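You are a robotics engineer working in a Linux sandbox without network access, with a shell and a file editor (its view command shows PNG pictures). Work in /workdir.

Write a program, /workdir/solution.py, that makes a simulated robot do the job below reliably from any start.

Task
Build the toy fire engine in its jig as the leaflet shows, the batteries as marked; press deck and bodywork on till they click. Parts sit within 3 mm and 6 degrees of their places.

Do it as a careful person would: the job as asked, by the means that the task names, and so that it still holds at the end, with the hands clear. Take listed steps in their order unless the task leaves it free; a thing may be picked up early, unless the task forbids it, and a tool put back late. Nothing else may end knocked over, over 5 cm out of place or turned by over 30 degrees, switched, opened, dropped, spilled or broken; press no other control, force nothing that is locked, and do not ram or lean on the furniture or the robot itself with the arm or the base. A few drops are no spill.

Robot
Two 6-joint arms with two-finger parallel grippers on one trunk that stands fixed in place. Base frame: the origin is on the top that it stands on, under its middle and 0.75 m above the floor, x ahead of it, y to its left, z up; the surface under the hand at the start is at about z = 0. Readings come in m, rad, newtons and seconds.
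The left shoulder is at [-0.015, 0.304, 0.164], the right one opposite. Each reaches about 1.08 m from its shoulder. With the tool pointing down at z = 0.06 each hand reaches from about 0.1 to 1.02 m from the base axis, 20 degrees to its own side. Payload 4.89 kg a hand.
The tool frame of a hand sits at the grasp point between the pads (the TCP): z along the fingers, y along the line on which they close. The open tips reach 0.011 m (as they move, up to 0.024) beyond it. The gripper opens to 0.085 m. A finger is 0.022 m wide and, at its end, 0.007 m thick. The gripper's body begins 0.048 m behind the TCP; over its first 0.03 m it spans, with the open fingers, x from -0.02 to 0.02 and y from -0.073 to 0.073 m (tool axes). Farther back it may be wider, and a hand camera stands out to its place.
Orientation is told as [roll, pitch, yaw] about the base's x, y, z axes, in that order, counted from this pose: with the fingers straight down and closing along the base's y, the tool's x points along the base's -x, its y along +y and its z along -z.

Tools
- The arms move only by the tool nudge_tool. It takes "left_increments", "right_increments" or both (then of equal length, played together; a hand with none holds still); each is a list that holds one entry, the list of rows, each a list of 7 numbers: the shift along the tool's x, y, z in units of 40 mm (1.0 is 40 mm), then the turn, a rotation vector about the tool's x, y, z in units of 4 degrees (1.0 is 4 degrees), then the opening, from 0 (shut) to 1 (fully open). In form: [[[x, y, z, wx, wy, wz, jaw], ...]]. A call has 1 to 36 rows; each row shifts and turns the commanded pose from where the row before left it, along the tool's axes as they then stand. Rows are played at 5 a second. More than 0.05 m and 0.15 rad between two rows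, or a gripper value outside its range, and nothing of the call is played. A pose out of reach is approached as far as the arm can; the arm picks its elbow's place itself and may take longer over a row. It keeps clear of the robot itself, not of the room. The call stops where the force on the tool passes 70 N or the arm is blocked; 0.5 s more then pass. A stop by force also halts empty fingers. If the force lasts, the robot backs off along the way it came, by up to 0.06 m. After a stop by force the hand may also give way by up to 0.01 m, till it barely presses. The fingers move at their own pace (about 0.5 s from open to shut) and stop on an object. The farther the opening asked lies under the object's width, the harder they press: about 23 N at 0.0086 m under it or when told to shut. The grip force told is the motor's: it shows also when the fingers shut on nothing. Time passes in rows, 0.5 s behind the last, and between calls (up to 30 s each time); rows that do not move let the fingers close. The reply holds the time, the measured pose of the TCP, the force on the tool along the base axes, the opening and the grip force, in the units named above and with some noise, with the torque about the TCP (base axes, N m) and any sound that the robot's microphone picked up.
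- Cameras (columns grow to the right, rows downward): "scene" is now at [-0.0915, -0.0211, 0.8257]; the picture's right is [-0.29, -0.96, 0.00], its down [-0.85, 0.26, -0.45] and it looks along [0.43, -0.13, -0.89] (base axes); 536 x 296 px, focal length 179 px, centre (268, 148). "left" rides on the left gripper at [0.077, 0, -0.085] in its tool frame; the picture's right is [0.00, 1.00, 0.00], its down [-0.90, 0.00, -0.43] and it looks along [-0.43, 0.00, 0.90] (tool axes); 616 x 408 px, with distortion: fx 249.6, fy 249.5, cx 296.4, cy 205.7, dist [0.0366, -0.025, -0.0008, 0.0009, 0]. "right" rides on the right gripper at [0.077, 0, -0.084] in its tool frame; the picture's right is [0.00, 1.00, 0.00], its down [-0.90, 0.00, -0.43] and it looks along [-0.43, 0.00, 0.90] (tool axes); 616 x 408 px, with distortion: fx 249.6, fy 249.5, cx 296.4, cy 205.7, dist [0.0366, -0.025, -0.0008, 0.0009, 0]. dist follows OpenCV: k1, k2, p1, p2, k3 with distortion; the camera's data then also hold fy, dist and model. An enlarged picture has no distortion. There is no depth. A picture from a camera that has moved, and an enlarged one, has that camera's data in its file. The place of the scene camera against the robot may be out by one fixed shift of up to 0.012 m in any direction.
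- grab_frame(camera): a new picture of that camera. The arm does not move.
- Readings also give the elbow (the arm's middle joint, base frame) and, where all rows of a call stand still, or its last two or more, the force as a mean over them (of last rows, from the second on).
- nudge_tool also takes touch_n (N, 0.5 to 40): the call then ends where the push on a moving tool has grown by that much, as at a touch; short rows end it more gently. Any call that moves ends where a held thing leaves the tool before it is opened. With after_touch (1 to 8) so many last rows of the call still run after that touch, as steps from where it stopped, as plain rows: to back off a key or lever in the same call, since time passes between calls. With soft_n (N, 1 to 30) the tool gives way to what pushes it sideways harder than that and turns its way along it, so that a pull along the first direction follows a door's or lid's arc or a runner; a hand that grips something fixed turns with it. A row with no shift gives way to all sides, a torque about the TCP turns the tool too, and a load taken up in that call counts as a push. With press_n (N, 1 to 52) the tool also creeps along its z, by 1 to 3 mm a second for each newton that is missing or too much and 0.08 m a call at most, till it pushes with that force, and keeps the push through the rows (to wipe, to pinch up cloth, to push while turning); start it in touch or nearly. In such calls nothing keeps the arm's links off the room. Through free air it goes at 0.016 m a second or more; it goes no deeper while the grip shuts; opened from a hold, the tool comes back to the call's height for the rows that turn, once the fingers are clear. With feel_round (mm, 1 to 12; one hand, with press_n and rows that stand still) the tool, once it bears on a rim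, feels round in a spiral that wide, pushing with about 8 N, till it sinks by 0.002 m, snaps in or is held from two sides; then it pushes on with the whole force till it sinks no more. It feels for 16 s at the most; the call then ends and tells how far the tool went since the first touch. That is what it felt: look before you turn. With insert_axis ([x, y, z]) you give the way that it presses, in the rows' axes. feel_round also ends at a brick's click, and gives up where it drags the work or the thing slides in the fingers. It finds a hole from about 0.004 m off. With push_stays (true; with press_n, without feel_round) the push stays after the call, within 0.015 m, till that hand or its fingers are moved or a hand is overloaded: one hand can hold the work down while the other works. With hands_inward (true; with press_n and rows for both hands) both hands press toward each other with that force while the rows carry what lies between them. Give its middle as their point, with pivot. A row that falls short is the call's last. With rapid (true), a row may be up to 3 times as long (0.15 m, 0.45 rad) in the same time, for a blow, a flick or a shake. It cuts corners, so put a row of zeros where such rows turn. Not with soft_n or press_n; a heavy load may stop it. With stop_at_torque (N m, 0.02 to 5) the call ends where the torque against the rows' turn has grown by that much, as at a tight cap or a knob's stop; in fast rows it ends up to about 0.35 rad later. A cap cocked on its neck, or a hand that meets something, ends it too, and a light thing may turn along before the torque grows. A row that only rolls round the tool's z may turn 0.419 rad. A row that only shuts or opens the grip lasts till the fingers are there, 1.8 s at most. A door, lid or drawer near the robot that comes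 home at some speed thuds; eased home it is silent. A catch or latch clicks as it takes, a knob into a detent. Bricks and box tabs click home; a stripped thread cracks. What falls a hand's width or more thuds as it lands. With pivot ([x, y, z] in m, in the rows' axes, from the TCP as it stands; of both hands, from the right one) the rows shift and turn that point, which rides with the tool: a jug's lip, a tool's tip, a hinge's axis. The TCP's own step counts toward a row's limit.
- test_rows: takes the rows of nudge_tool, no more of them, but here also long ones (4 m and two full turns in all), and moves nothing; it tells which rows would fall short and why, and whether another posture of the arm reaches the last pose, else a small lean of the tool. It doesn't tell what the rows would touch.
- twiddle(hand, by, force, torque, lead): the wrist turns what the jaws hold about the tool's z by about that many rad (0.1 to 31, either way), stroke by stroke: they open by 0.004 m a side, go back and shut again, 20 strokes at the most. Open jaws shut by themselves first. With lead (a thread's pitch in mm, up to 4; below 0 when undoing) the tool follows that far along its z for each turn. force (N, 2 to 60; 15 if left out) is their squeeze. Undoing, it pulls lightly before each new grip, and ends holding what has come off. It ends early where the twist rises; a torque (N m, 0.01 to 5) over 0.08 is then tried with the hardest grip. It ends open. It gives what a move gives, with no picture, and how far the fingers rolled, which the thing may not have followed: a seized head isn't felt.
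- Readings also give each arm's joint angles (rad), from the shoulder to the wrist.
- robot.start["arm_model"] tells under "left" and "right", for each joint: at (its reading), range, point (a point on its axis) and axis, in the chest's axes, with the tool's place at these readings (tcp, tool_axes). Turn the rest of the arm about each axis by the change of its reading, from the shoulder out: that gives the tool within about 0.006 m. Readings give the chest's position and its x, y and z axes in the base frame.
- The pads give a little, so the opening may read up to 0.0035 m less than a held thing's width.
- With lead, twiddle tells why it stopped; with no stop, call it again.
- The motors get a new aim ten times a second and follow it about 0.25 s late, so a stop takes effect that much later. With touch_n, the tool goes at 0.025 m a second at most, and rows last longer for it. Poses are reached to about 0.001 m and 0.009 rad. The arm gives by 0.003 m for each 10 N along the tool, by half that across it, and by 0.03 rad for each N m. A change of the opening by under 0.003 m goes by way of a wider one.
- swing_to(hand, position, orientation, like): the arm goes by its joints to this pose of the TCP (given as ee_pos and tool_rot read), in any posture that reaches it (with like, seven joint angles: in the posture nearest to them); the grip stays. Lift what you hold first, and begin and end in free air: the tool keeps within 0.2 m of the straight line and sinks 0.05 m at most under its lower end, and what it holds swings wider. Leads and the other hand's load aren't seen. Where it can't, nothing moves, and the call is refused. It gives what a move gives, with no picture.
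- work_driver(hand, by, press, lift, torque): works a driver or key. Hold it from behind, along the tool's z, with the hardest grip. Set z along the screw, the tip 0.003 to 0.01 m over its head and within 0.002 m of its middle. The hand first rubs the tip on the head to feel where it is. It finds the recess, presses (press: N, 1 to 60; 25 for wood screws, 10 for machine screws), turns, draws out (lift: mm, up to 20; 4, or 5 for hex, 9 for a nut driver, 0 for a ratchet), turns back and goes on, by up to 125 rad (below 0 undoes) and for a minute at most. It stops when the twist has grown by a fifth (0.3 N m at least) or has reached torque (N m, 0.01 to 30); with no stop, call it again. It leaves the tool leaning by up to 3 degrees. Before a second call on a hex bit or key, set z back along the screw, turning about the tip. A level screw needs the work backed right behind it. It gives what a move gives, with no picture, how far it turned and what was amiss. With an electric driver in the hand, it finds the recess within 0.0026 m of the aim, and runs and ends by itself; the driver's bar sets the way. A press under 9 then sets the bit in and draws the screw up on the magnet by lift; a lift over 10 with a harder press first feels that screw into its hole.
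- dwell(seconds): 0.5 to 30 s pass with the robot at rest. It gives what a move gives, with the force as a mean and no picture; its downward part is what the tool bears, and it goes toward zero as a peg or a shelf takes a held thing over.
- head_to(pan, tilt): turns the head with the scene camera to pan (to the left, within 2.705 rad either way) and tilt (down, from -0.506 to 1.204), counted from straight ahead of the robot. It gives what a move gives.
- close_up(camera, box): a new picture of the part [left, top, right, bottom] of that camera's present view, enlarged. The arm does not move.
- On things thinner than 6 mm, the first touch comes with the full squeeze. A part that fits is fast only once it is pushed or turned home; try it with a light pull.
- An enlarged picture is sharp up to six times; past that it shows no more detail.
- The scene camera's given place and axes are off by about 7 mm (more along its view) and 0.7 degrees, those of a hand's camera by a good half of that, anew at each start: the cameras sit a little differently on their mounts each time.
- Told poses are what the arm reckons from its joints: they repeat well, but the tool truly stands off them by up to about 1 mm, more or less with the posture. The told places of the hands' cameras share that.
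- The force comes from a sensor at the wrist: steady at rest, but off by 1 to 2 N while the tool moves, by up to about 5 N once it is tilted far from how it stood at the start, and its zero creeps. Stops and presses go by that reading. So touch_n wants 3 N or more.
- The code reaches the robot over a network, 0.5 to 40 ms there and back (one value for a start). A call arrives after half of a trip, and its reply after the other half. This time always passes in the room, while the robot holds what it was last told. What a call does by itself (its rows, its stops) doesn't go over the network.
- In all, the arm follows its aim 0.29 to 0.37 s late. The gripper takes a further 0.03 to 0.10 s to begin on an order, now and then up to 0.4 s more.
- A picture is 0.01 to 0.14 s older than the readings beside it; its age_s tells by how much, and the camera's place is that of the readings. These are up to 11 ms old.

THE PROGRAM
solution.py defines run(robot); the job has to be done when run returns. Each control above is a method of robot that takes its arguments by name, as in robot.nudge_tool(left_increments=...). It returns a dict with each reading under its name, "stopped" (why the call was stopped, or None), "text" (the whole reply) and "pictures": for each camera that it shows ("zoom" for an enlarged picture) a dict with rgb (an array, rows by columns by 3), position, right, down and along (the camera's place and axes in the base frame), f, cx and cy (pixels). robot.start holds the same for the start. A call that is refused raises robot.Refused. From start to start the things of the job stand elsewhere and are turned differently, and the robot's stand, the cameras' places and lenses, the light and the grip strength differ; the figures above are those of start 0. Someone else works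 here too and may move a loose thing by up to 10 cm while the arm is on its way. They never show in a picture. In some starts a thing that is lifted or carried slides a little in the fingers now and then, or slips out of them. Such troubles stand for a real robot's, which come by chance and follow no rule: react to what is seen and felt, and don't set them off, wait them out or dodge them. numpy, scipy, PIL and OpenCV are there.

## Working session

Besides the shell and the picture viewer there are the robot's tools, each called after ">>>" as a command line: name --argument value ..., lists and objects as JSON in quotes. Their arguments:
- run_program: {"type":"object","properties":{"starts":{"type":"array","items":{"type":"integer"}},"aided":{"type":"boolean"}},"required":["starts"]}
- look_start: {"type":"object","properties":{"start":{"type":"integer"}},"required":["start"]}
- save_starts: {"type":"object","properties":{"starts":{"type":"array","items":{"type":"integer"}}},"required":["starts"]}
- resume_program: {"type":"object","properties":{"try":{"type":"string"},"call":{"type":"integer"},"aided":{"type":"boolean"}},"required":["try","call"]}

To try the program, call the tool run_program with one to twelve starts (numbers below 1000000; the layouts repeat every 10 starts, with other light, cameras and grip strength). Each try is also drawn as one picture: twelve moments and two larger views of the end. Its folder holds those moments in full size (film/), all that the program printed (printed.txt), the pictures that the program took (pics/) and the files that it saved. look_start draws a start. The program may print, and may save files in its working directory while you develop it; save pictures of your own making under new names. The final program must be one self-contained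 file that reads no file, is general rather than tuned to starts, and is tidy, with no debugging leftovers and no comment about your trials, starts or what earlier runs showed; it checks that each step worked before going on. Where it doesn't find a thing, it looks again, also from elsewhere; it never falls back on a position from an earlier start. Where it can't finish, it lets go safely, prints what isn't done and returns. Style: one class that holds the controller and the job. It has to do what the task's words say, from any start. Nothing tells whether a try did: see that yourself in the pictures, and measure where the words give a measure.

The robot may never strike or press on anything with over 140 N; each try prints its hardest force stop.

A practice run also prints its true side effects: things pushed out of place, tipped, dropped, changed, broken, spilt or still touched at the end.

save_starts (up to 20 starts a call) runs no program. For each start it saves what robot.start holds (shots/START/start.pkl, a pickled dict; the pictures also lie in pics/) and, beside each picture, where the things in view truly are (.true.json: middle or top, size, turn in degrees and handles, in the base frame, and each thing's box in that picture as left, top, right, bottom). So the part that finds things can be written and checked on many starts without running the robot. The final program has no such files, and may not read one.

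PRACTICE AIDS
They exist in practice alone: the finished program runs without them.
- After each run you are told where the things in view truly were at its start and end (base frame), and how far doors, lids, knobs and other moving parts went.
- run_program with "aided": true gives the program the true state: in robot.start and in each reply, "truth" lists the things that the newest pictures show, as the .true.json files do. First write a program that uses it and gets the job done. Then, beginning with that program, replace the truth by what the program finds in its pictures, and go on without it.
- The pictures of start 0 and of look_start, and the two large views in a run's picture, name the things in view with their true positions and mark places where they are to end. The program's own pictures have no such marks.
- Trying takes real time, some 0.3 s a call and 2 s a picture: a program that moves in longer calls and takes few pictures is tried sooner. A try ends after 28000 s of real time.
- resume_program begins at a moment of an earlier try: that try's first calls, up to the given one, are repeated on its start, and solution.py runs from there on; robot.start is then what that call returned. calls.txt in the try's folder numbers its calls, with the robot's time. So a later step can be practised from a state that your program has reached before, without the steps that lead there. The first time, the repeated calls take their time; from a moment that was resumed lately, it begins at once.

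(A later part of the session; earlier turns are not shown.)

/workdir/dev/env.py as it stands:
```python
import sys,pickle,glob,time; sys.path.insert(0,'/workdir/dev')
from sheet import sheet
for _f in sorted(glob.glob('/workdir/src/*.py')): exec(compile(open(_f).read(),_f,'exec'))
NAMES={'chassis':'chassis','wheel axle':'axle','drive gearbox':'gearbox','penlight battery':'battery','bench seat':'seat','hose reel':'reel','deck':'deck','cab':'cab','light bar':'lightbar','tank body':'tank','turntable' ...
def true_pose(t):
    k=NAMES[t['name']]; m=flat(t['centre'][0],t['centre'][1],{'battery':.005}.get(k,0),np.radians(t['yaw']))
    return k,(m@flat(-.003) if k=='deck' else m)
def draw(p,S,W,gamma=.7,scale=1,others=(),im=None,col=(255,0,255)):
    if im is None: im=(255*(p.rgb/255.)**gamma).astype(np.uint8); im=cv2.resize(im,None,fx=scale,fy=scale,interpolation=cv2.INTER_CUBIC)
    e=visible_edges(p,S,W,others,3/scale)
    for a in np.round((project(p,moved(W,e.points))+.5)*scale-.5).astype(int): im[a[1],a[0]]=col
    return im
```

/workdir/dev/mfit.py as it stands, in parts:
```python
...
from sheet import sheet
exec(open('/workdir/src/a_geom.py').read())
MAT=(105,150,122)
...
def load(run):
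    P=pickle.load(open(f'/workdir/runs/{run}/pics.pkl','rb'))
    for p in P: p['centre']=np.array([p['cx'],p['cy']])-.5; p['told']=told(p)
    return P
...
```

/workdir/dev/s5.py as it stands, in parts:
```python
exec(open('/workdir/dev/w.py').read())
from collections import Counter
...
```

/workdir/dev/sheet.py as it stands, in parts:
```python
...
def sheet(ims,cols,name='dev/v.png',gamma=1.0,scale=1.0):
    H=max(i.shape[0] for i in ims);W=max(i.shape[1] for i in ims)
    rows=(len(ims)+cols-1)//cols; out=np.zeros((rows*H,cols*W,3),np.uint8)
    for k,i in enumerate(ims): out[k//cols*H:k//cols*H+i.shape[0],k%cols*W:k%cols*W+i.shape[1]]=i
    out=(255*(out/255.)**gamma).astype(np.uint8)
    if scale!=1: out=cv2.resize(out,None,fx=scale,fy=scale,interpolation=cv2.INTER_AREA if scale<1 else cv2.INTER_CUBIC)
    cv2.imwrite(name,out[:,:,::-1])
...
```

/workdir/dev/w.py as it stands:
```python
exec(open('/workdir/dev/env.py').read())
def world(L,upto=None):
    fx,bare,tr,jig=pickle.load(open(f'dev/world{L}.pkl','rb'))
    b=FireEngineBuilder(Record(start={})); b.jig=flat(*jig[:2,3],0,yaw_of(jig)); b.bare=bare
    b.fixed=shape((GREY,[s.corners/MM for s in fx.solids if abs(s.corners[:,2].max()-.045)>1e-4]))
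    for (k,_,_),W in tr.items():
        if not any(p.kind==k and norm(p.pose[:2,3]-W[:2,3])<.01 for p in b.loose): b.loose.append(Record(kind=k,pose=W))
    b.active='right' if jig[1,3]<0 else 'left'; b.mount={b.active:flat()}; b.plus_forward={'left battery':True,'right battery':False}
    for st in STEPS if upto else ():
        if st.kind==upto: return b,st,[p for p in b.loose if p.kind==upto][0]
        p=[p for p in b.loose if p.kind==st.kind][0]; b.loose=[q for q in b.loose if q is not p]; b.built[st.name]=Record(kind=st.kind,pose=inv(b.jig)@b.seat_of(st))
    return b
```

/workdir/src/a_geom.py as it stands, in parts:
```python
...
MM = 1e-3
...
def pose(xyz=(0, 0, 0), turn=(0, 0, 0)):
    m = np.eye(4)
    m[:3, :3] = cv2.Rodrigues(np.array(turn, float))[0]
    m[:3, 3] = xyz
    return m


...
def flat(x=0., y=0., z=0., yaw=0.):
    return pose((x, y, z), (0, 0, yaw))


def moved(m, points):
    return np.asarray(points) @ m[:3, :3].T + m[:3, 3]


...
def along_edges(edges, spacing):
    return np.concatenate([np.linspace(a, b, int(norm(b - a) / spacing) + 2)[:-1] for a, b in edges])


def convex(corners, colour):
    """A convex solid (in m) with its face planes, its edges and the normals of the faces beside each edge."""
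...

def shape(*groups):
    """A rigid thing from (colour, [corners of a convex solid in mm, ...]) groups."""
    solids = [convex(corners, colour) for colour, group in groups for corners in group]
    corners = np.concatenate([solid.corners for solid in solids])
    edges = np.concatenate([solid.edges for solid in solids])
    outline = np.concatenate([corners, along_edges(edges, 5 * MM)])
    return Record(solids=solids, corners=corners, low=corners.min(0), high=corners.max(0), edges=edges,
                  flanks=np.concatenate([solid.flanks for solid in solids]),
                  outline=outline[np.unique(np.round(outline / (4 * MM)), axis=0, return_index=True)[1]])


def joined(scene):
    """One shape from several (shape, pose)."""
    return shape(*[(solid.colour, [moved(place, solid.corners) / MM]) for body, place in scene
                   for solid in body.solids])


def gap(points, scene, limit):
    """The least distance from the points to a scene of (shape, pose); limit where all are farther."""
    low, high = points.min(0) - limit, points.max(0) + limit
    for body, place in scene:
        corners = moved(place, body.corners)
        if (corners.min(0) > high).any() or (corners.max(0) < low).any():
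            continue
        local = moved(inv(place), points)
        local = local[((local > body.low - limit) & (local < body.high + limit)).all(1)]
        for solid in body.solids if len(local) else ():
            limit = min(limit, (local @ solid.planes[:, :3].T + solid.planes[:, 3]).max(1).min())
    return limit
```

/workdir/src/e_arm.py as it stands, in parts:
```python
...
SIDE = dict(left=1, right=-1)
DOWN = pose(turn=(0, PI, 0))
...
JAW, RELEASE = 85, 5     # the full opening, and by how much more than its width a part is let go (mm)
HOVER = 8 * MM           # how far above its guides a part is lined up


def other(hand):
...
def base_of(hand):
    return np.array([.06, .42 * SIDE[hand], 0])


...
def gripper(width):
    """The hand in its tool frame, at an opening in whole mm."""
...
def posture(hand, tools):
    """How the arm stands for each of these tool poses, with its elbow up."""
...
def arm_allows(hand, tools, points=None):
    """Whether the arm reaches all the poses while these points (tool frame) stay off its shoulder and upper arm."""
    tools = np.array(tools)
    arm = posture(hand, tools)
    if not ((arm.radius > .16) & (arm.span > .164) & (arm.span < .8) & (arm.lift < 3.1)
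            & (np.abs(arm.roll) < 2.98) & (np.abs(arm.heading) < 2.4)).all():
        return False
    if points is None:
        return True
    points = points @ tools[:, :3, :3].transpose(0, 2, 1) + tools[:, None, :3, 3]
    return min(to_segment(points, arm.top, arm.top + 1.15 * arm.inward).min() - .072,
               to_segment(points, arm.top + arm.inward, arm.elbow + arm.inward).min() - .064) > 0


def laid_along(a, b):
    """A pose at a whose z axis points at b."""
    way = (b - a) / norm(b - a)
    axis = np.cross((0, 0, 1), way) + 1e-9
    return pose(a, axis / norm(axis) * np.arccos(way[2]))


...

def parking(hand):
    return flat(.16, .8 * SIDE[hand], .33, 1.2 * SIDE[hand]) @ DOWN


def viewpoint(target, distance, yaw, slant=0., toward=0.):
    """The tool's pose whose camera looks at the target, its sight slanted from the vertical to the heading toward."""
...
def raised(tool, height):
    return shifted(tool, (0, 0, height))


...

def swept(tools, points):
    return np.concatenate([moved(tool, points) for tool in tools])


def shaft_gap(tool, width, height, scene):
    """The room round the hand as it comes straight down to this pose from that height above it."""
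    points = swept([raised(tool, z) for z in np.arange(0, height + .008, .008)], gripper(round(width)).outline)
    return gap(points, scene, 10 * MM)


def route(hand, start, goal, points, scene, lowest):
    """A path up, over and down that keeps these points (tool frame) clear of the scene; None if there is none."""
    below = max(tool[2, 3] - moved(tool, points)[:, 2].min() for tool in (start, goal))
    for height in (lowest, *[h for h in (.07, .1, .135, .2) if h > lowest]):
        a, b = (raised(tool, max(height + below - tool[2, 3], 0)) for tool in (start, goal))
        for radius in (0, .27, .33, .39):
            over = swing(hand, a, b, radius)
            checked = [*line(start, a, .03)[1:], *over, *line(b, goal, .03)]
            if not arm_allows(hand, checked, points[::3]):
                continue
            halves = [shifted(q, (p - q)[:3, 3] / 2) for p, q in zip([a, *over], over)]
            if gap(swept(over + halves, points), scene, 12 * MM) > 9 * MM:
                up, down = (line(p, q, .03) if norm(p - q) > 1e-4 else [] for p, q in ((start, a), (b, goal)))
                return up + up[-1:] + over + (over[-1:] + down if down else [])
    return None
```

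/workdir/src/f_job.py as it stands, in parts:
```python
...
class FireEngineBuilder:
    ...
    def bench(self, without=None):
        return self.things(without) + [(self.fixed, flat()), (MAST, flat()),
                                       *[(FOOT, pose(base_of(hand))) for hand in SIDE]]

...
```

```bash
cd /workdir && export OMP_NUM_THREADS=1 OPENBLAS_NUM_THREADS=1 && cat > dev/top.py <<'E'
exec(open('/workdir/dev/w.py').read())
ims=[]
for L in range(10):
    b=world(L); S=500
    im=np.full((400,800,3),255,np.uint8)
    def px(p): return np.int32(np.column_stack([400-(p[:,1]-b.jig[1,3]*.5)*S,370-p[:,0]*S]))
    for body,W in b.bench():
        for so in body.solids:
            cv2.fillConvexPoly(im,cv2.convexHull(px(moved(W,so.corners))),tuple(int(c*.85) for c in so.colour))
    for h in SIDE:
        c=px(base_of(h)[None])[0]
        for r in (.25,.19): cv2.circle(im,tuple(map(int,c)),int(r*S),(255,0,0),1)
    cv2.putText(im,str(L),(10,30),0,1,(0,0,0),2); ims.append(im)
sheet(ims,2,scale=1)
E
python dev/top.py; cat dev/sheet.py
```

```text
import sys,pickle,cv2,numpy as np
def sheet(ims,cols,name='dev/v.png',gamma=1.0,scale=1.0):
    H=max(i.shape[0] for i in ims);W=max(i.shape[1] for i in ims)
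    rows=(len(ims)+cols-1)//cols; out=np.zeros((rows*H,cols*W,3),np.uint8)
    for k,i in enumerate(ims): out[k//cols*H:k//cols*H+i.shape[0],k%cols*W:k%cols*W+i.shape[1]]=i
    out=(255*(out/255.)**gamma).astype(np.uint8)
    if scale!=1: out=cv2.resize(out,None,fx=scale,fy=scale,interpolation=cv2.INTER_AREA if scale<1 else cv2.INTER_CUBIC)
    cv2.imwrite(name,out[:,:,::-1])
if __name__=='__main__':
    P=pickle.load(open(sys.argv[1]+'/pics.pkl','rb')); idx=eval('['+sys.argv[2]+']')
    sheet([P[i]['rgb'] for i in idx],int(sys.argv[3]),gamma=float(sys.argv[4]) if len(sys.argv)>4 else 1,scale=float(sys.argv[5]) if len(sys.argv)>5 else 1)
```

View /workdir/dev/v.png

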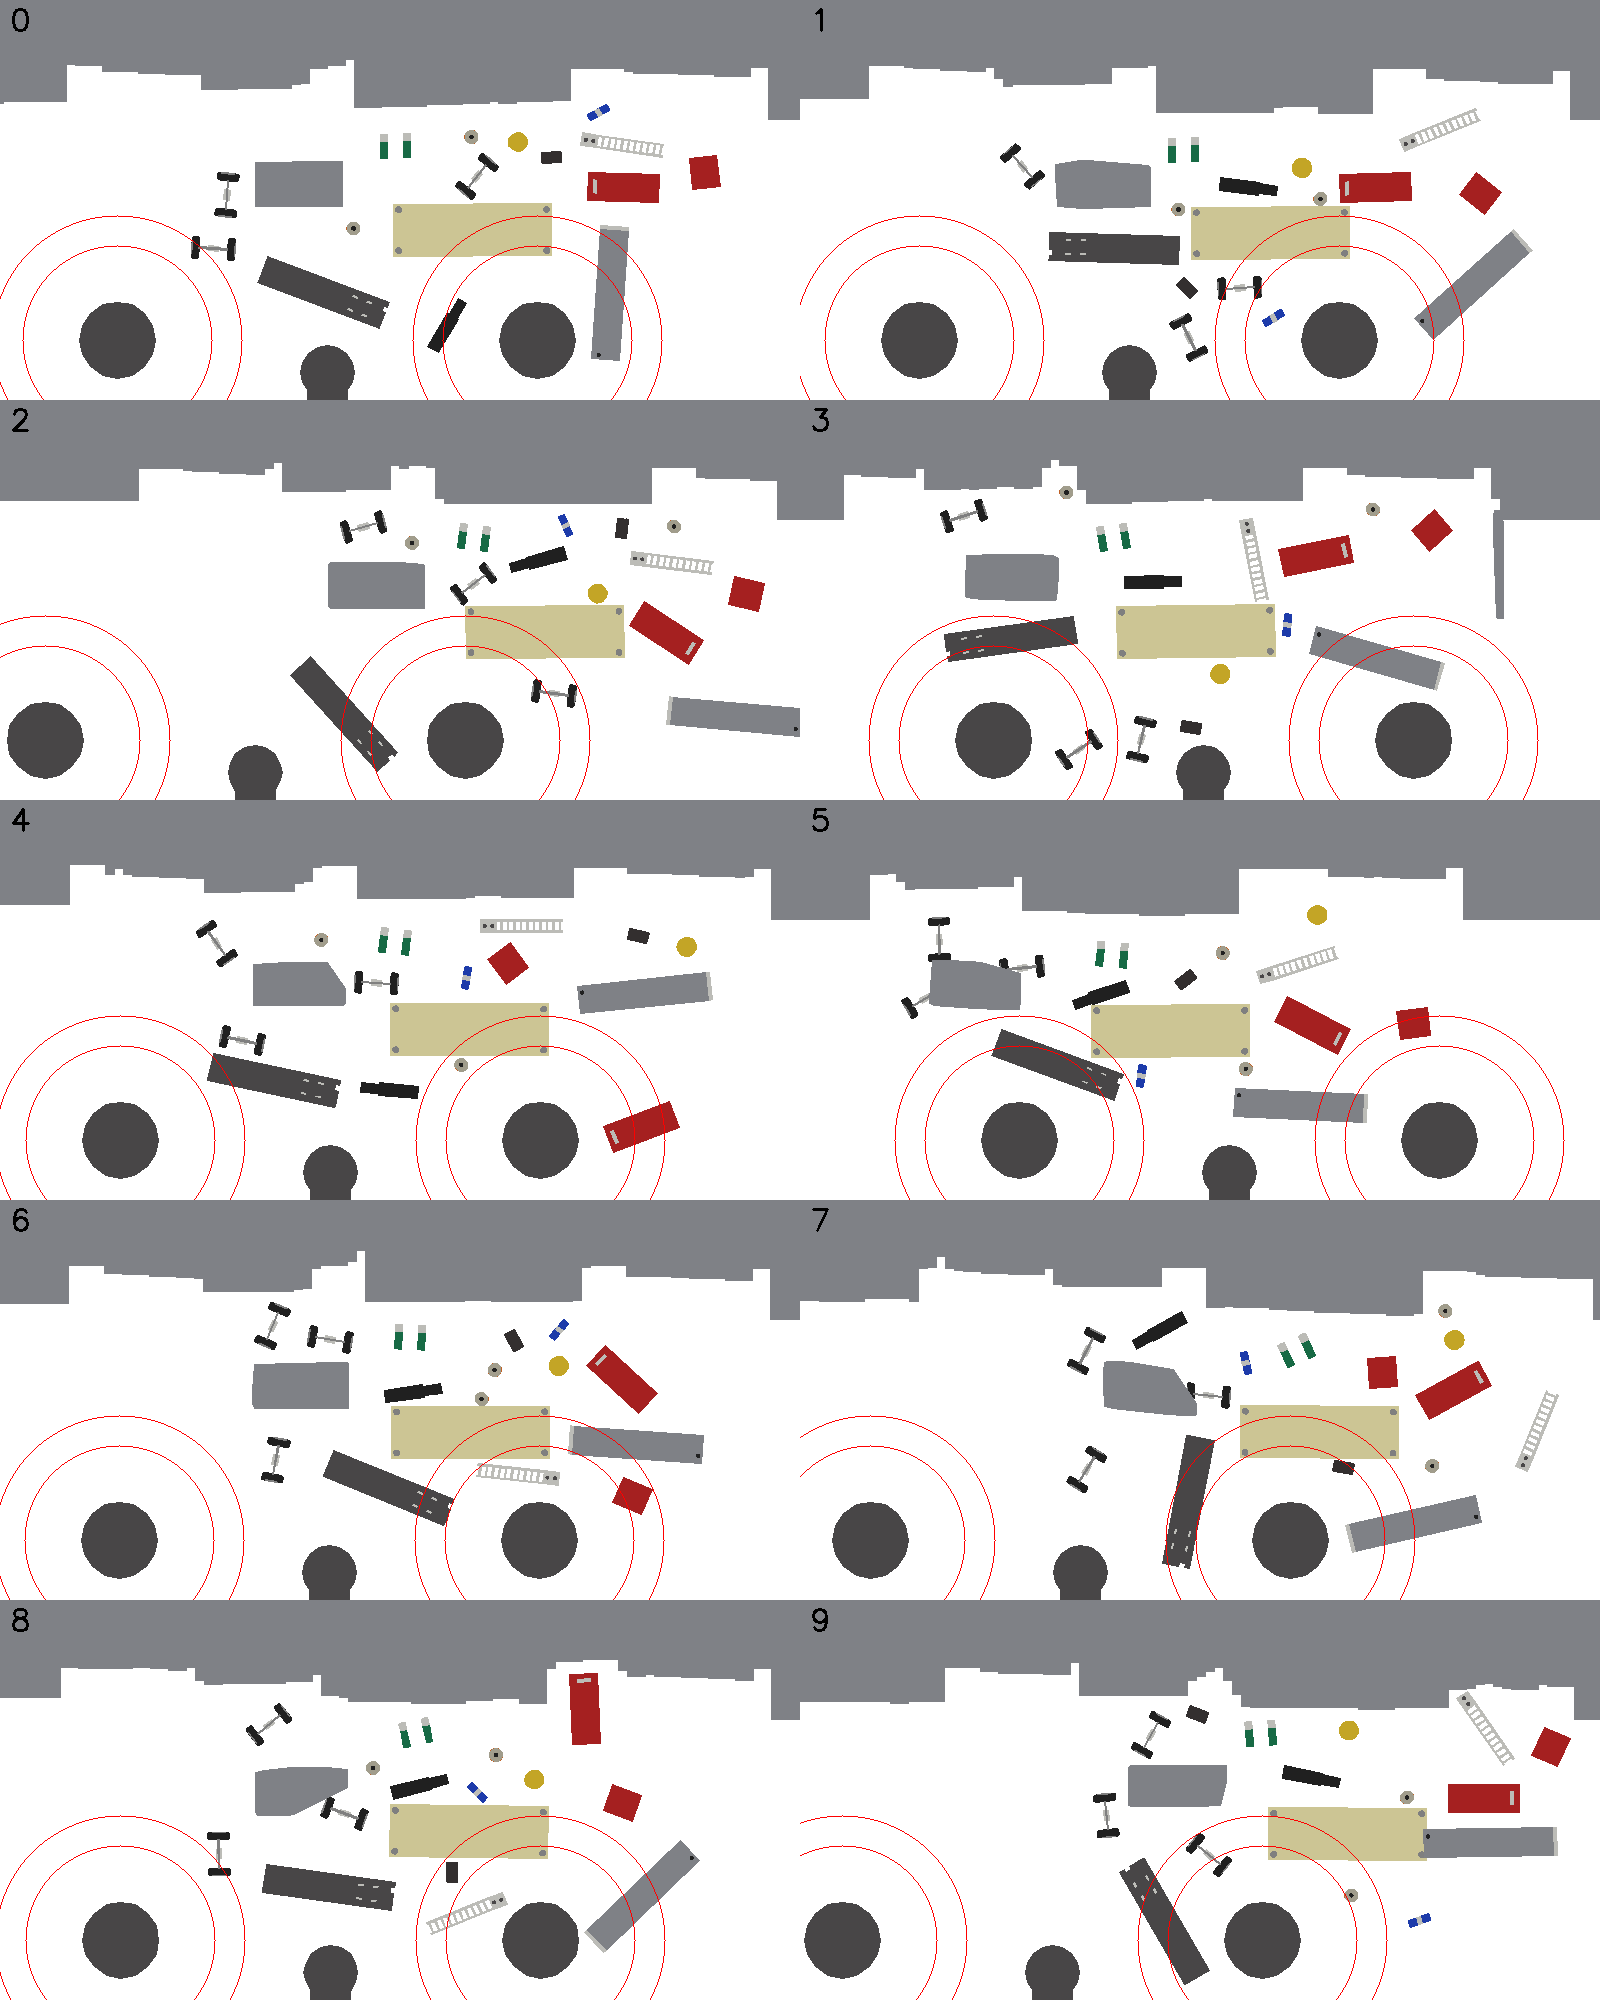

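```bash
cd /workdir && python -c "
import pickle,numpy as np
s=pickle.load(open('shots/3/start.pkl','rb'))
print(s.keys())
import pprint; pprint.pprint(s['arm_model'],width=200)
print(s['text'])
"; cat runs/005_start3/calls.txt | head -20; cat runs/006_start3/printed.txt | cut -c1-400 | head -40
```

```text
dict_keys(['stopped', 'text', 't', 'left_ee_pos', 'left_tool_rot', 'left_force', 'left_moment', 'left_grip_width', 'left_grasp_force', 'left_joint angles', 'left_elbow', 'right_ee_pos', 'right_tool_rot', 'right_force', 'right_moment', 'right_grip_width', 'right_grasp_force', 'right_joint angles', 'right_elbow', 'chest position', 'chest axes', 'head pan, tilt', 'pictures', 'arm_model'])
{'left': {'at': [0.04451, -0.11851, 0.0, 1.77465, 1.65649, 1.57045, 0.04503],
          'axis': [[0.0, 0.0, -1.0], [0.0445, 0.999, 0.0], [0.0, 0.0, 0.0], [0.0445, 0.999, 0.0], [-0.0445, -0.999, 0.0], [0.999, -0.0445, 0.0005], [-0.0005, 0.0004, 1.0]],
          'point': [[0.06, 0.42, 0.0], [0.0539, 0.2821, 0.0], [0.0539, 0.2821, 0.0], [0.0095, 0.4152, 0.4221], [0.3997, 0.3979, 0.3887], [0.394, 0.271, 0.3887], [0.494, 0.2665, 0.2887]],
          'range': [[-2.96706, 2.96706], [-1.65806, 1.95477], [0.0, 0.0], [0.03491, 2.86234], [-1.15192, 4.76475], [-2.96706, 2.96706], [-3.05433, 3.05433]],
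          'slides': [False, False, False, False, False, False, False],
          'tcp': [0.494, 0.2664, 0.1467],
          'tool_axes': [[-1.0, -0.0005, -0.0005], [-0.0005, 1.0, -0.0004], [0.0005, -0.0004, -1.0]]},
 'right': {'at': [0.18378, 0.0178, 0.0, 1.65091, 1.67028, 1.56992, 0.18431],
           'axis': [[0.0, 0.0, 1.0], [-0.1828, 0.9832, 0.0], [0.0, 0.0, 0.0], [-0.1828, 0.9832, 0.0], [0.1828, -0.9832, 0.0], [-0.9832, -0.1828, -0.0016], [0.0015, 0.0012, -1.0]],
           'point': [[0.06, -0.42, 0.0], [0.0348, -0.2843, 0.0], [0.0348, -0.2843, 0.0], [0.0661, -0.4117, 0.425], [0.4497, -0.3404, 0.3867], [0.4265, -0.2156, 0.3867], [0.5249, -0.1972, 0.2869]],
           'range': [[-2.96706, 2.96706], [-1.65806, 1.95477], [0.0, 0.0], [0.03491, 2.86234], [-1.15192, 4.76475], [-2.96706, 2.96706], [-3.05433, 3.05433]],
           'slides': [False, False, False, False, False, False, False],
           'tcp': [0.5251, -0.197, 0.1448],
           'tool_axes': [[-1.0, 0.0004, -0.0015], [0.0004, 1.0, 0.0012], [0.0015, 0.0012, -1.0]]}}
t: 0.0
left_ee_pos: [0.4942, 0.2663, 0.3106]
left_tool_rot: [0.0, 0.0, 0.0]
left_force: [0.0, 0.0, 0.0]
left_moment: [0.0, 0.0, 0.0]
left_grip_width: 0.0852
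left_grasp_force: 0.1
left_joint angles: [0.045, -0.119, 0.0, 1.775, 1.656, 1.571, 0.045]
left_elbow: [0.0098, 0.4152, 0.5861]
right_ee_pos: [0.5252, -0.1971, 0.3086]
right_tool_rot: [0.002, -0.002, 0.0]
right_force: [0.0, 0.0, 0.0]
right_moment: [0.0, 0.0, 0.0]
right_grip_width: 0.0852
right_grasp_force: 0.0
right_joint angles: [0.183, 0.017, 0.0, 1.651, 1.67, 1.569, 0.185]
right_elbow: [0.0659, -0.4121, 0.5889]
chest position: [-0.0001, -0.0, 0.164]
chest axes: [[1.0, -0.0002, 0.0], [0.0002, 1.0, 0.0], [0.0, 0.0, 1.0]]
head pan, tilt: [0.093, 1.14]
1 2.3 s nudge_tool
2 4.3 s nudge_tool
3 4.4 s close_up
4 4.4 s close_up
5 4.5 s close_up
6 7.9 s nudge_tool
7 8.0 s close_up
8 8.0 s close_up
9 8.0 s close_up
10 11.5 s nudge_tool
11 11.5 s close_up
12 11.6 s close_up
13 11.6 s close_up
14 15.1 s nudge_tool
15 15.1 s close_up
16 15.1 s close_up
17 15.2 s close_up
18 17.9 s nudge_tool
19 17.9 s close_up
20 17.9 s close_up
0 0.15 right hand would fall short: row 3, 4, 5, 6 (row 3: the arm would meet the robot's body; short by 0.005 m and 0.0 rad; no clear posture reaches the last pose from here; it does with the tool turned by [-0.367, 0.367, 0.0] rad about the base axes)
0 0.17 right hand would fall short: row 4, 5, 6 (row 4: the arm would meet the robot's body; short by 0.082 m and 0.0 rad; no clear posture reaches the last pose from here; it does with the tool turned by [-0.367, 0.367, 0.0] rad about the base axes)
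0 0.19 right hand would fall short: row 5, 6 (row 5: the arm would meet the robot's body; short by 0.051 m and 0.0 rad; another posture of the arm reaches the last pose)
0 0.21 right hand would fall short: row 6 (row 6: the arm would meet the robot's body; short by 0.035 m and 0.0 rad; no clear posture reaches the last pose from here; it does with the tool turned by [-0.192, 0.192, 0.0] rad about the base axes)
0 0.23 right hand would fall short: row 6 (row 6: the arm would meet the robot's body; short by 0.019 m and 0.0 rad; no clear posture reaches the last pose from here; it does with the tool turned by [-0.192, 0.192, 0.0] rad about the base axes)
0 0.25 every row is in reach
90 0.15 right hand would fall short: row 4, 5, 6 (row 4: the arm would meet the robot's body; short by 0.088 m and 0.0 rad; no clear posture reaches the last pose from here)
90 0.17 right hand would fall short: row 4, 5, 6 (row 4: the arm would meet the robot's body; short by 0.067 m and 0.0 rad; no clear posture reaches the last pose from here; it does with the tool turned by [-0.367, 0.367, 0.0] rad about the base axes)
90 0.19 right hand would fall short: row 5, 6 (row 5: the arm would meet the robot's body; short by 0.039 m and 0.0 rad; another posture of the arm reaches the last pose)
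90 0.21 right hand would fall short: row 6 (row 6: the arm would meet the robot's body; short by 0.035 m and 0.0 rad; no clear posture reaches the last pose from here; it does with the tool turned by [-0.192, -0.192, 0.0] rad about the base axes)
90 0.23 right hand would fall short: row 6 (row 6: the arm would meet the robot's body; short by 0.019 m and 0.0 rad; no clear posture reaches the last pose from here; it does with the tool turned by [-0.192, -0.192, 0.0] rad about the base axes)
90 0.25 every row is in reach
-90 0.15 right hand would fall short: row 4, 5, 6 (row 4: the arm would meet the robot's body; short by 0.088 m and 0.0 rad; no clear posture reaches the last pose from here)
-90 0.17 right hand would fall short: row 4, 5, 6 (row 4: the arm would meet the robot's body; short by 0.067 m and 0.0 rad; no clear posture reaches the last pose from here; it does with the tool turned by [0.0, 0.524, 0.0] rad about the base axes)
-90 0.19 right hand would fall short: row 5, 6 (row 5: the arm would meet the robot's body; short by 0.04 m and 0.0 rad; no clear posture reaches the last pose from here; it does with the tool turned by [0.0, 0.262, 0.0] rad about the base axes)
-90 0.21 right hand would fall short: row 6 (row 6: the arm would meet the robot's body; short by 0.035 m and 0.0 rad; no clear posture reaches the last pose from here; it does with the tool turned by [0.0, 0.262, 0.0] rad about the base axes)
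-90 0.23 right hand would fall short: row 6 (row 6: the arm would meet the robot's body; short by 0.019 m and 0.0 rad; no clear posture reaches the last pose from here; it does with the tool turned by [0.0, 0.262, 0.0] rad about the base axes)
-90 0.25 every row is in reach
170 0.15 right hand would fall short: row 2, 3, 4, 5, 6 (row 2: joint 6 at its end (1 is at the shoulder); short by 0.002 m and 0.349 rad; no clear posture reaches the last pose from here; it does with the tool turned by [-0.524, 0.087, 0.0] rad about the base axes)
170 0.17 right hand would fall short: row 2, 3, 4, 5, 6 (row 2: joint 6 at its end (1 is at the shoulder); short by 0.002 m and 0.349 rad; no clear posture reaches the last pose from here; it does with the tool turned by [-0.262, 0.052, 0.0] rad about the base axes)
170 0.19 right hand would fall short: row 2, 3, 4, 5, 6 (row 2: joint 6 at its end (1 is at the shoulder); short by 0.002 m and 0.349 rad; another posture of the arm reaches the last pose)
170 0.21 right hand would fall short: row 2, 3, 4, 5, 6 (row 2: joint 6 at its end (1 is at the shoulder); short by 0.002 m and 0.349 rad; no clear posture reaches the last pose from here; it does with the tool turned by [-0.209, -0.157, 0.0] rad about the base axes)
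170 0.23 right hand would fall short: row 2, 3, 4, 5, 6 (row 2: joint 6 at its end (1 is at the shoulder); short by 0.002 m and 0.349 rad; no clear posture reaches the last pose from here; it does with the tool turned by [-0.209, -0.157, 0.0] rad about the base axes)
170 0.25 right hand would fall short: row 2, 3, 4, 5, 6 (row 2: joint 6 at its end (1 is at the shoulder); short by 0.002 m and 0.349 rad; another posture of the arm reaches the last pose)
dict_keys(['stopped', 'text', 'right hand would fall short', 'pictures']) 6.2551140785217285
move right [ 0.12 -0.15  0.12] err [-1.1 -1.7 -0.4] 0.0095 rows 9 t 7.4 dt 1.0 F [0.2, -0.2, 0.2] None 
grip right 0.085 0.0852 0.0 [0.5, -0.3, 0.3] None 
grip right 0.06 0.06 0.1 [0.5, -0.2, 0.4] None 
grip right 0.04 0.04 0.1 [0.2, 0.0, 0.1] None 
grip right 0.025 0.0252 0.1 [0.6, -0.1, 0.4] None 
grip right 0.012 0.012 0.2 [0.3, -0.1, 0.5] None 
grip right 0 0.0 33.2 [0.4, 0.2, 0.3] None 
move right [ 0.13 -0.12  0.  ] err [-0.1  0.9 24.1] 0.0055 rows 18 t 18.2 dt 1.0 F [0.5, 0.0, 0.7] stopped in row 8 (right hand): the force on the tool changed by as much as was asked; the commanded pose now lies on the row's line, as far along as the tool got stopped in row 8 (right hand): the force on the tool changed by as much as was asked; the commanded pose now lies on the row's line, as far
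 [0.1299, -0.1191, 0.0241] 0.0
[0.1299, -0.1192, 0.0241] [0.1, -0.3, 0.4]
move right [ 0.13 -0.12  0.  ] err [ 0.6  0.1 23.7] 0.002 rows 18 t 22.9 dt 0.9 F [0.3, -0.1, 0.5] stopped in row 8 (right hand): the force on the tool changed by as much as was asked; the commanded pose now lies on the row's line, as far along as the tool got stopped in row 8 (right hand): the force on the tool changed by as much as was asked; the commanded pose now lies on the row's line, as far
 [0.1306, -0.1199, 0.0237] 0.03
[0.1305, -0.12, 0.0237] [0.3, 0.0, 0.8]
move right [ 0.13 -0.12  0.  ] err [ 0.   0.9 20. ] 0.002 rows 18 t 28.0 dt 1.4 F [-0.5, 0.2, 1.1] stopped in row 10 (right hand): the force on the tool changed by as much as was asked; the commanded pose now lies on the row's line, as far along as the tool got stopped in row 10 (right hand): the force on the tool changed by as much as was asked; the commanded pose now lies on the row's line, as f
 [0.13, -0.1191, 0.02] 0.056
```

```bash
cd /workdir && python - <<'E'
import sys,pickle; sys.path.insert(0,'dev')
from sheet import sheet
sheet([pickle.load(open(f'shots/{s}/start.pkl','rb'))['pictures']['scene']['rgb'] for s in range(12)],3,gamma=.8)
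E
```

```text
(no output)
```

View /workdir/dev/v.png

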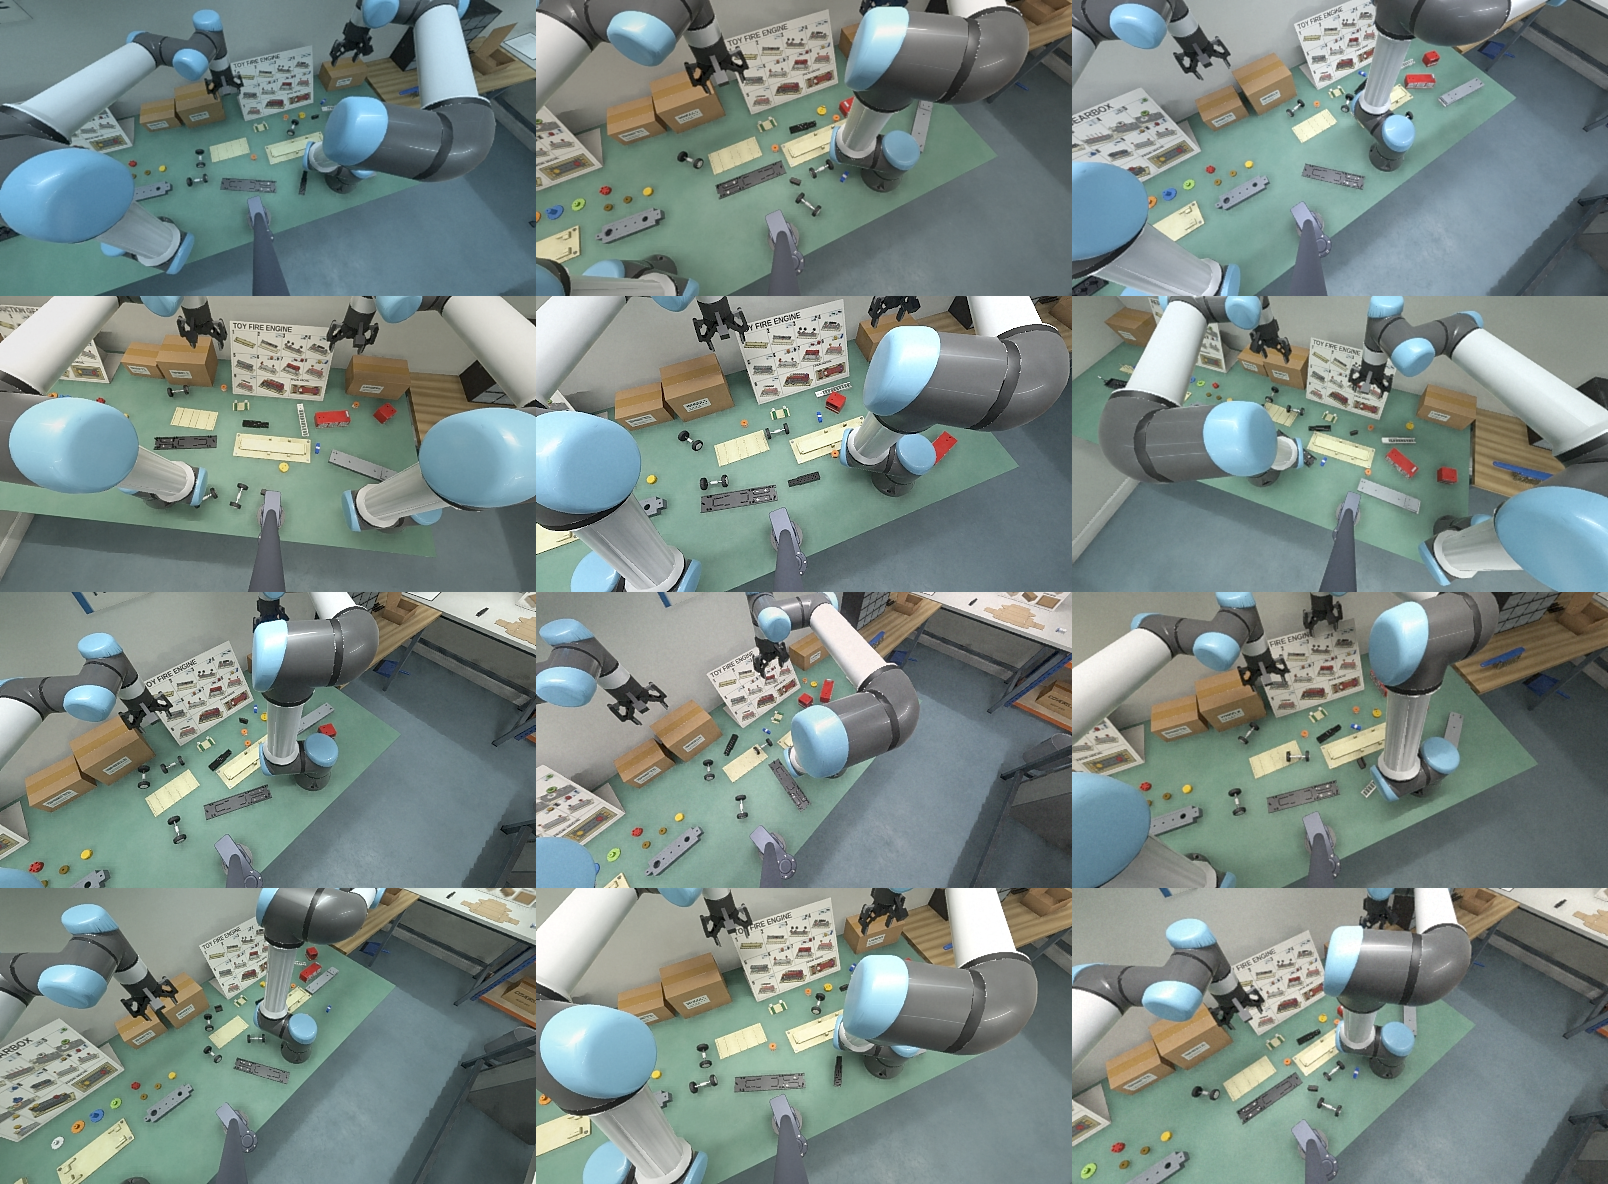

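```bash
cd /workdir && python - <<'E'
import json,glob
for s in (0,10,20,1,11):
    T={}
    for f in glob.glob(f'shots/{s}/pics/*.true.json'):
        d=json.load(open(f)); d=d if isinstance(d,list) else d.get('things',d)
        for t in d:
            if t['name'] in('chassis','deck','drive gearbox'): T[t['name']]=(t['centre'],t['yaw'])
    print(s,T)
E
python - <<'E'
import re
p='/workdir/src/a_geom.py'; s=open(p).read()
i=s.index('def shape(*groups)'); 
s=s[:i]+'''def shape(*groups):
    """A rigid thing from (colour, [corners of a convex solid in mm, ...]) groups."""
    solids = [convex(corners, colour) for colour, group in groups for corners in group]
    corners = np.concatenate([solid.corners for solid in solids])
    edges = np.concatenate([solid.edges for solid in solids])
    outline = np.concatenate([corners, along_edges(edges, 5 * MM)])
    return Record(solids=solids, corners=corners, low=corners.min(0), high=corners.max(0), edges=edges,
                  boxes=np.array([(solid.corners.min(0), solid.corners.max(0)) for solid in solids]),
                  flanks=np.concatenate([solid.flanks for solid in solids]),
                  outline=outline[np.unique(np.round(outline / (4 * MM)), axis=0, return_index=True)[1]])


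def joined(scene):
    """One shape from several (shape, pose)."""
    return shape(*[(solid.colour, [moved(place, solid.corners) / MM]) for body, place in scene
                   for solid in body.solids])


def within(points, low, high):
    return points[np.flatnonzero(cv2.inRange(points[None], low, high))]


def gap(points, scene, limit):
    """The least distance from the points to a scene of (shape, pose); limit where all are farther."""
    for body, place in scene:
        middle = moved(place, (body.low + body.high) / 2)
        half = np.abs(place[:3, :3]) @ (body.high - body.low) / 2 + limit
        near = within(points, middle - half, middle + half)
        if not len(near):
            continue
        near = (near - place[:3, 3]) @ place[:3, :3]
        boxes = body.boxes + [[-limit], [limit]]
        for index in np.flatnonzero(((boxes[:, 0] < near.max(0)) & (boxes[:, 1] > near.min(0))).all(1)):
            planes = body.solids[index].planes
            distances = planes[:, :3] @ within(near, *boxes[index]).T + planes[:, 3:]
            limit = distances.max(0).min(initial=limit)
            if limit < 0:
                return limit
    return limit
'''
open(p,'w').write(s)
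E
```

```text
0 {'chassis': ([0.155, 0.008, 0.015], 69.0), 'drive gearbox': ([0.09, -0.241, 0.011], -31.0), 'deck': ([0.154, -0.565, 0.018], -4.0)}
10 {'chassis': ([0.155, 0.008, 0.015], 69.0), 'drive gearbox': ([0.09, -0.241, 0.011], -31.0), 'deck': ([0.154, -0.565, 0.018], -4.0)}
20 {'chassis': ([0.155, 0.008, 0.015], 69.0), 'drive gearbox': ([0.09, -0.241, 0.011], -31.0), 'deck': ([0.154, -0.565, 0.018], -4.0)}
1 {'chassis': ([0.243, 0.03, 0.015], -92.0), 'drive gearbox': ([0.365, -0.238, 0.011], -97.0), 'deck': ([0.171, -0.688, 0.018], -48.0)}
11 {'chassis': ([0.243, 0.03, 0.015], -92.0), 'drive gearbox': ([0.365, -0.238, 0.011], -97.0), 'deck': ([0.171, -0.688, 0.018], -48.0)}
```

```bash
cd /workdir && python - <<'E'
p='/workdir/src/a_geom.py'; s=open(p).read()
i=s.index("            planes = body.solids[index].planes")
s=s[:i]+'''            planes, close = body.solids[index].planes, within(near, *boxes[index])
            limit = np.maximum((planes[:, :3] @ close.T + planes[:, 3:]).max(0),
                               norm(close - np.clip(close, *body.boxes[index]), axis=1)).min(initial=limit)
            if not limit:
                return 0.
    return limit
'''
open(p,'w').write(s)

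p='/workdir/src/e_arm.py'; s=open(p).read()
s=s.replace("""HOVER = 8 * MM           # how far above its guides a part is lined up
""","""HOVER = 8 * MM           # how far above its guides a part is lined up
LIMB = .062              # the room that the arm's links need round their middle lines
""")
s=s.replace("(np.abs(arm.heading) < 2.4)","(np.abs(arm.heading) < 2.9)")
s=s.replace('''def laid_along(a, b):''','''def limbs_clear(hand, tools, scene):
    """Whether the arm's links stay off the bench and the scene at all these tool poses."""
    tools = np.array(tools)
    arm = posture(hand, tools)
    chain = [arm.top + 1.15 * arm.inward, arm.elbow + arm.inward, arm.elbow, arm.wrist, arm.wrist + arm.inward,
             tools[:, :3, 3] - .242 * tools[:, :3, 2]]
    points = np.concatenate([np.linspace(a, b, 7).reshape(-1, 3) for a, b in zip(chain, chain[1:])])
    return points[:, 2].min() > LIMB and gap(points, scene, LIMB) >= LIMB


def laid_along(a, b):''')
s=s.replace('''def parking(hand):
    return flat(.16, .8 * SIDE[hand], .33, 1.2 * SIDE[hand]) @ DOWN


''','''def aside(hand, bearing):
    """A pose for the idle hand, high up and so far round its base to the outer side."""
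    return pose(base_of(hand)) @ flat(yaw=bearing * SIDE[hand]) @ flat(.42, 0, .36) @ DOWN


''')
s=s.replace('''def swept(tools, points):
    return np.concatenate([moved(tool, points) for tool in tools])
''','''def swept(tools, points):
    tools = np.array(tools)
    return (points @ tools[:, :3, :3].transpose(0, 2, 1) + tools[:, None, :3, 3]).reshape(-1, 3)
''')
s=s.replace("    points = points @ tools[:, :3, :3].transpose(0, 2, 1) + tools[:, None, :3, 3]\n    return min(to_seg","    points = swept(tools, points).reshape(len(tools), -1, 3)\n    return min(to_seg")
s=s.replace('''    points = swept([raised(tool, z) for z in np.arange(0, height + .008, .008)], gripper(round(width)).outline)
    return gap(points, scene, 10 * MM)
''','''    points = moved(tool, gripper(round(width)).outline)
    least = gap(points, scene, 6 * MM)
    return least and gap(swept([flat(z=z) for z in np.arange(0, height, .008) + .008], points), scene, least)
''')
s=s.replace("if not arm_allows(hand, checked, points[::3]):","if not (arm_allows(hand, checked, points[::5]) and limbs_clear(hand, checked, scene)):")
s=s.replace("if gap(swept(over + halves, points), scene, 12 * MM) > 9 * MM:","if gap(swept(over + halves, points), scene, 10 * MM) > 9 * MM:")
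open(p,'w').write(s)
E
sed -n '/^def swing/,/^def hold_of/p' src/e_arm.py | head -5
```

```text
def swing(hand, a, b, radius):
    """From a to b, straight where that keeps the radius from the arm's base, and never rolling through its stop."""
    base, arm = base_of(hand), posture(hand, np.array([a, b]))
    ends = np.array([a[:3, 3], b[:3, 3]]) - base
    bearing, far = np.arctan2(ends[:, 1], ends[:, 0]), norm(ends[:, :2], axis=1)
```

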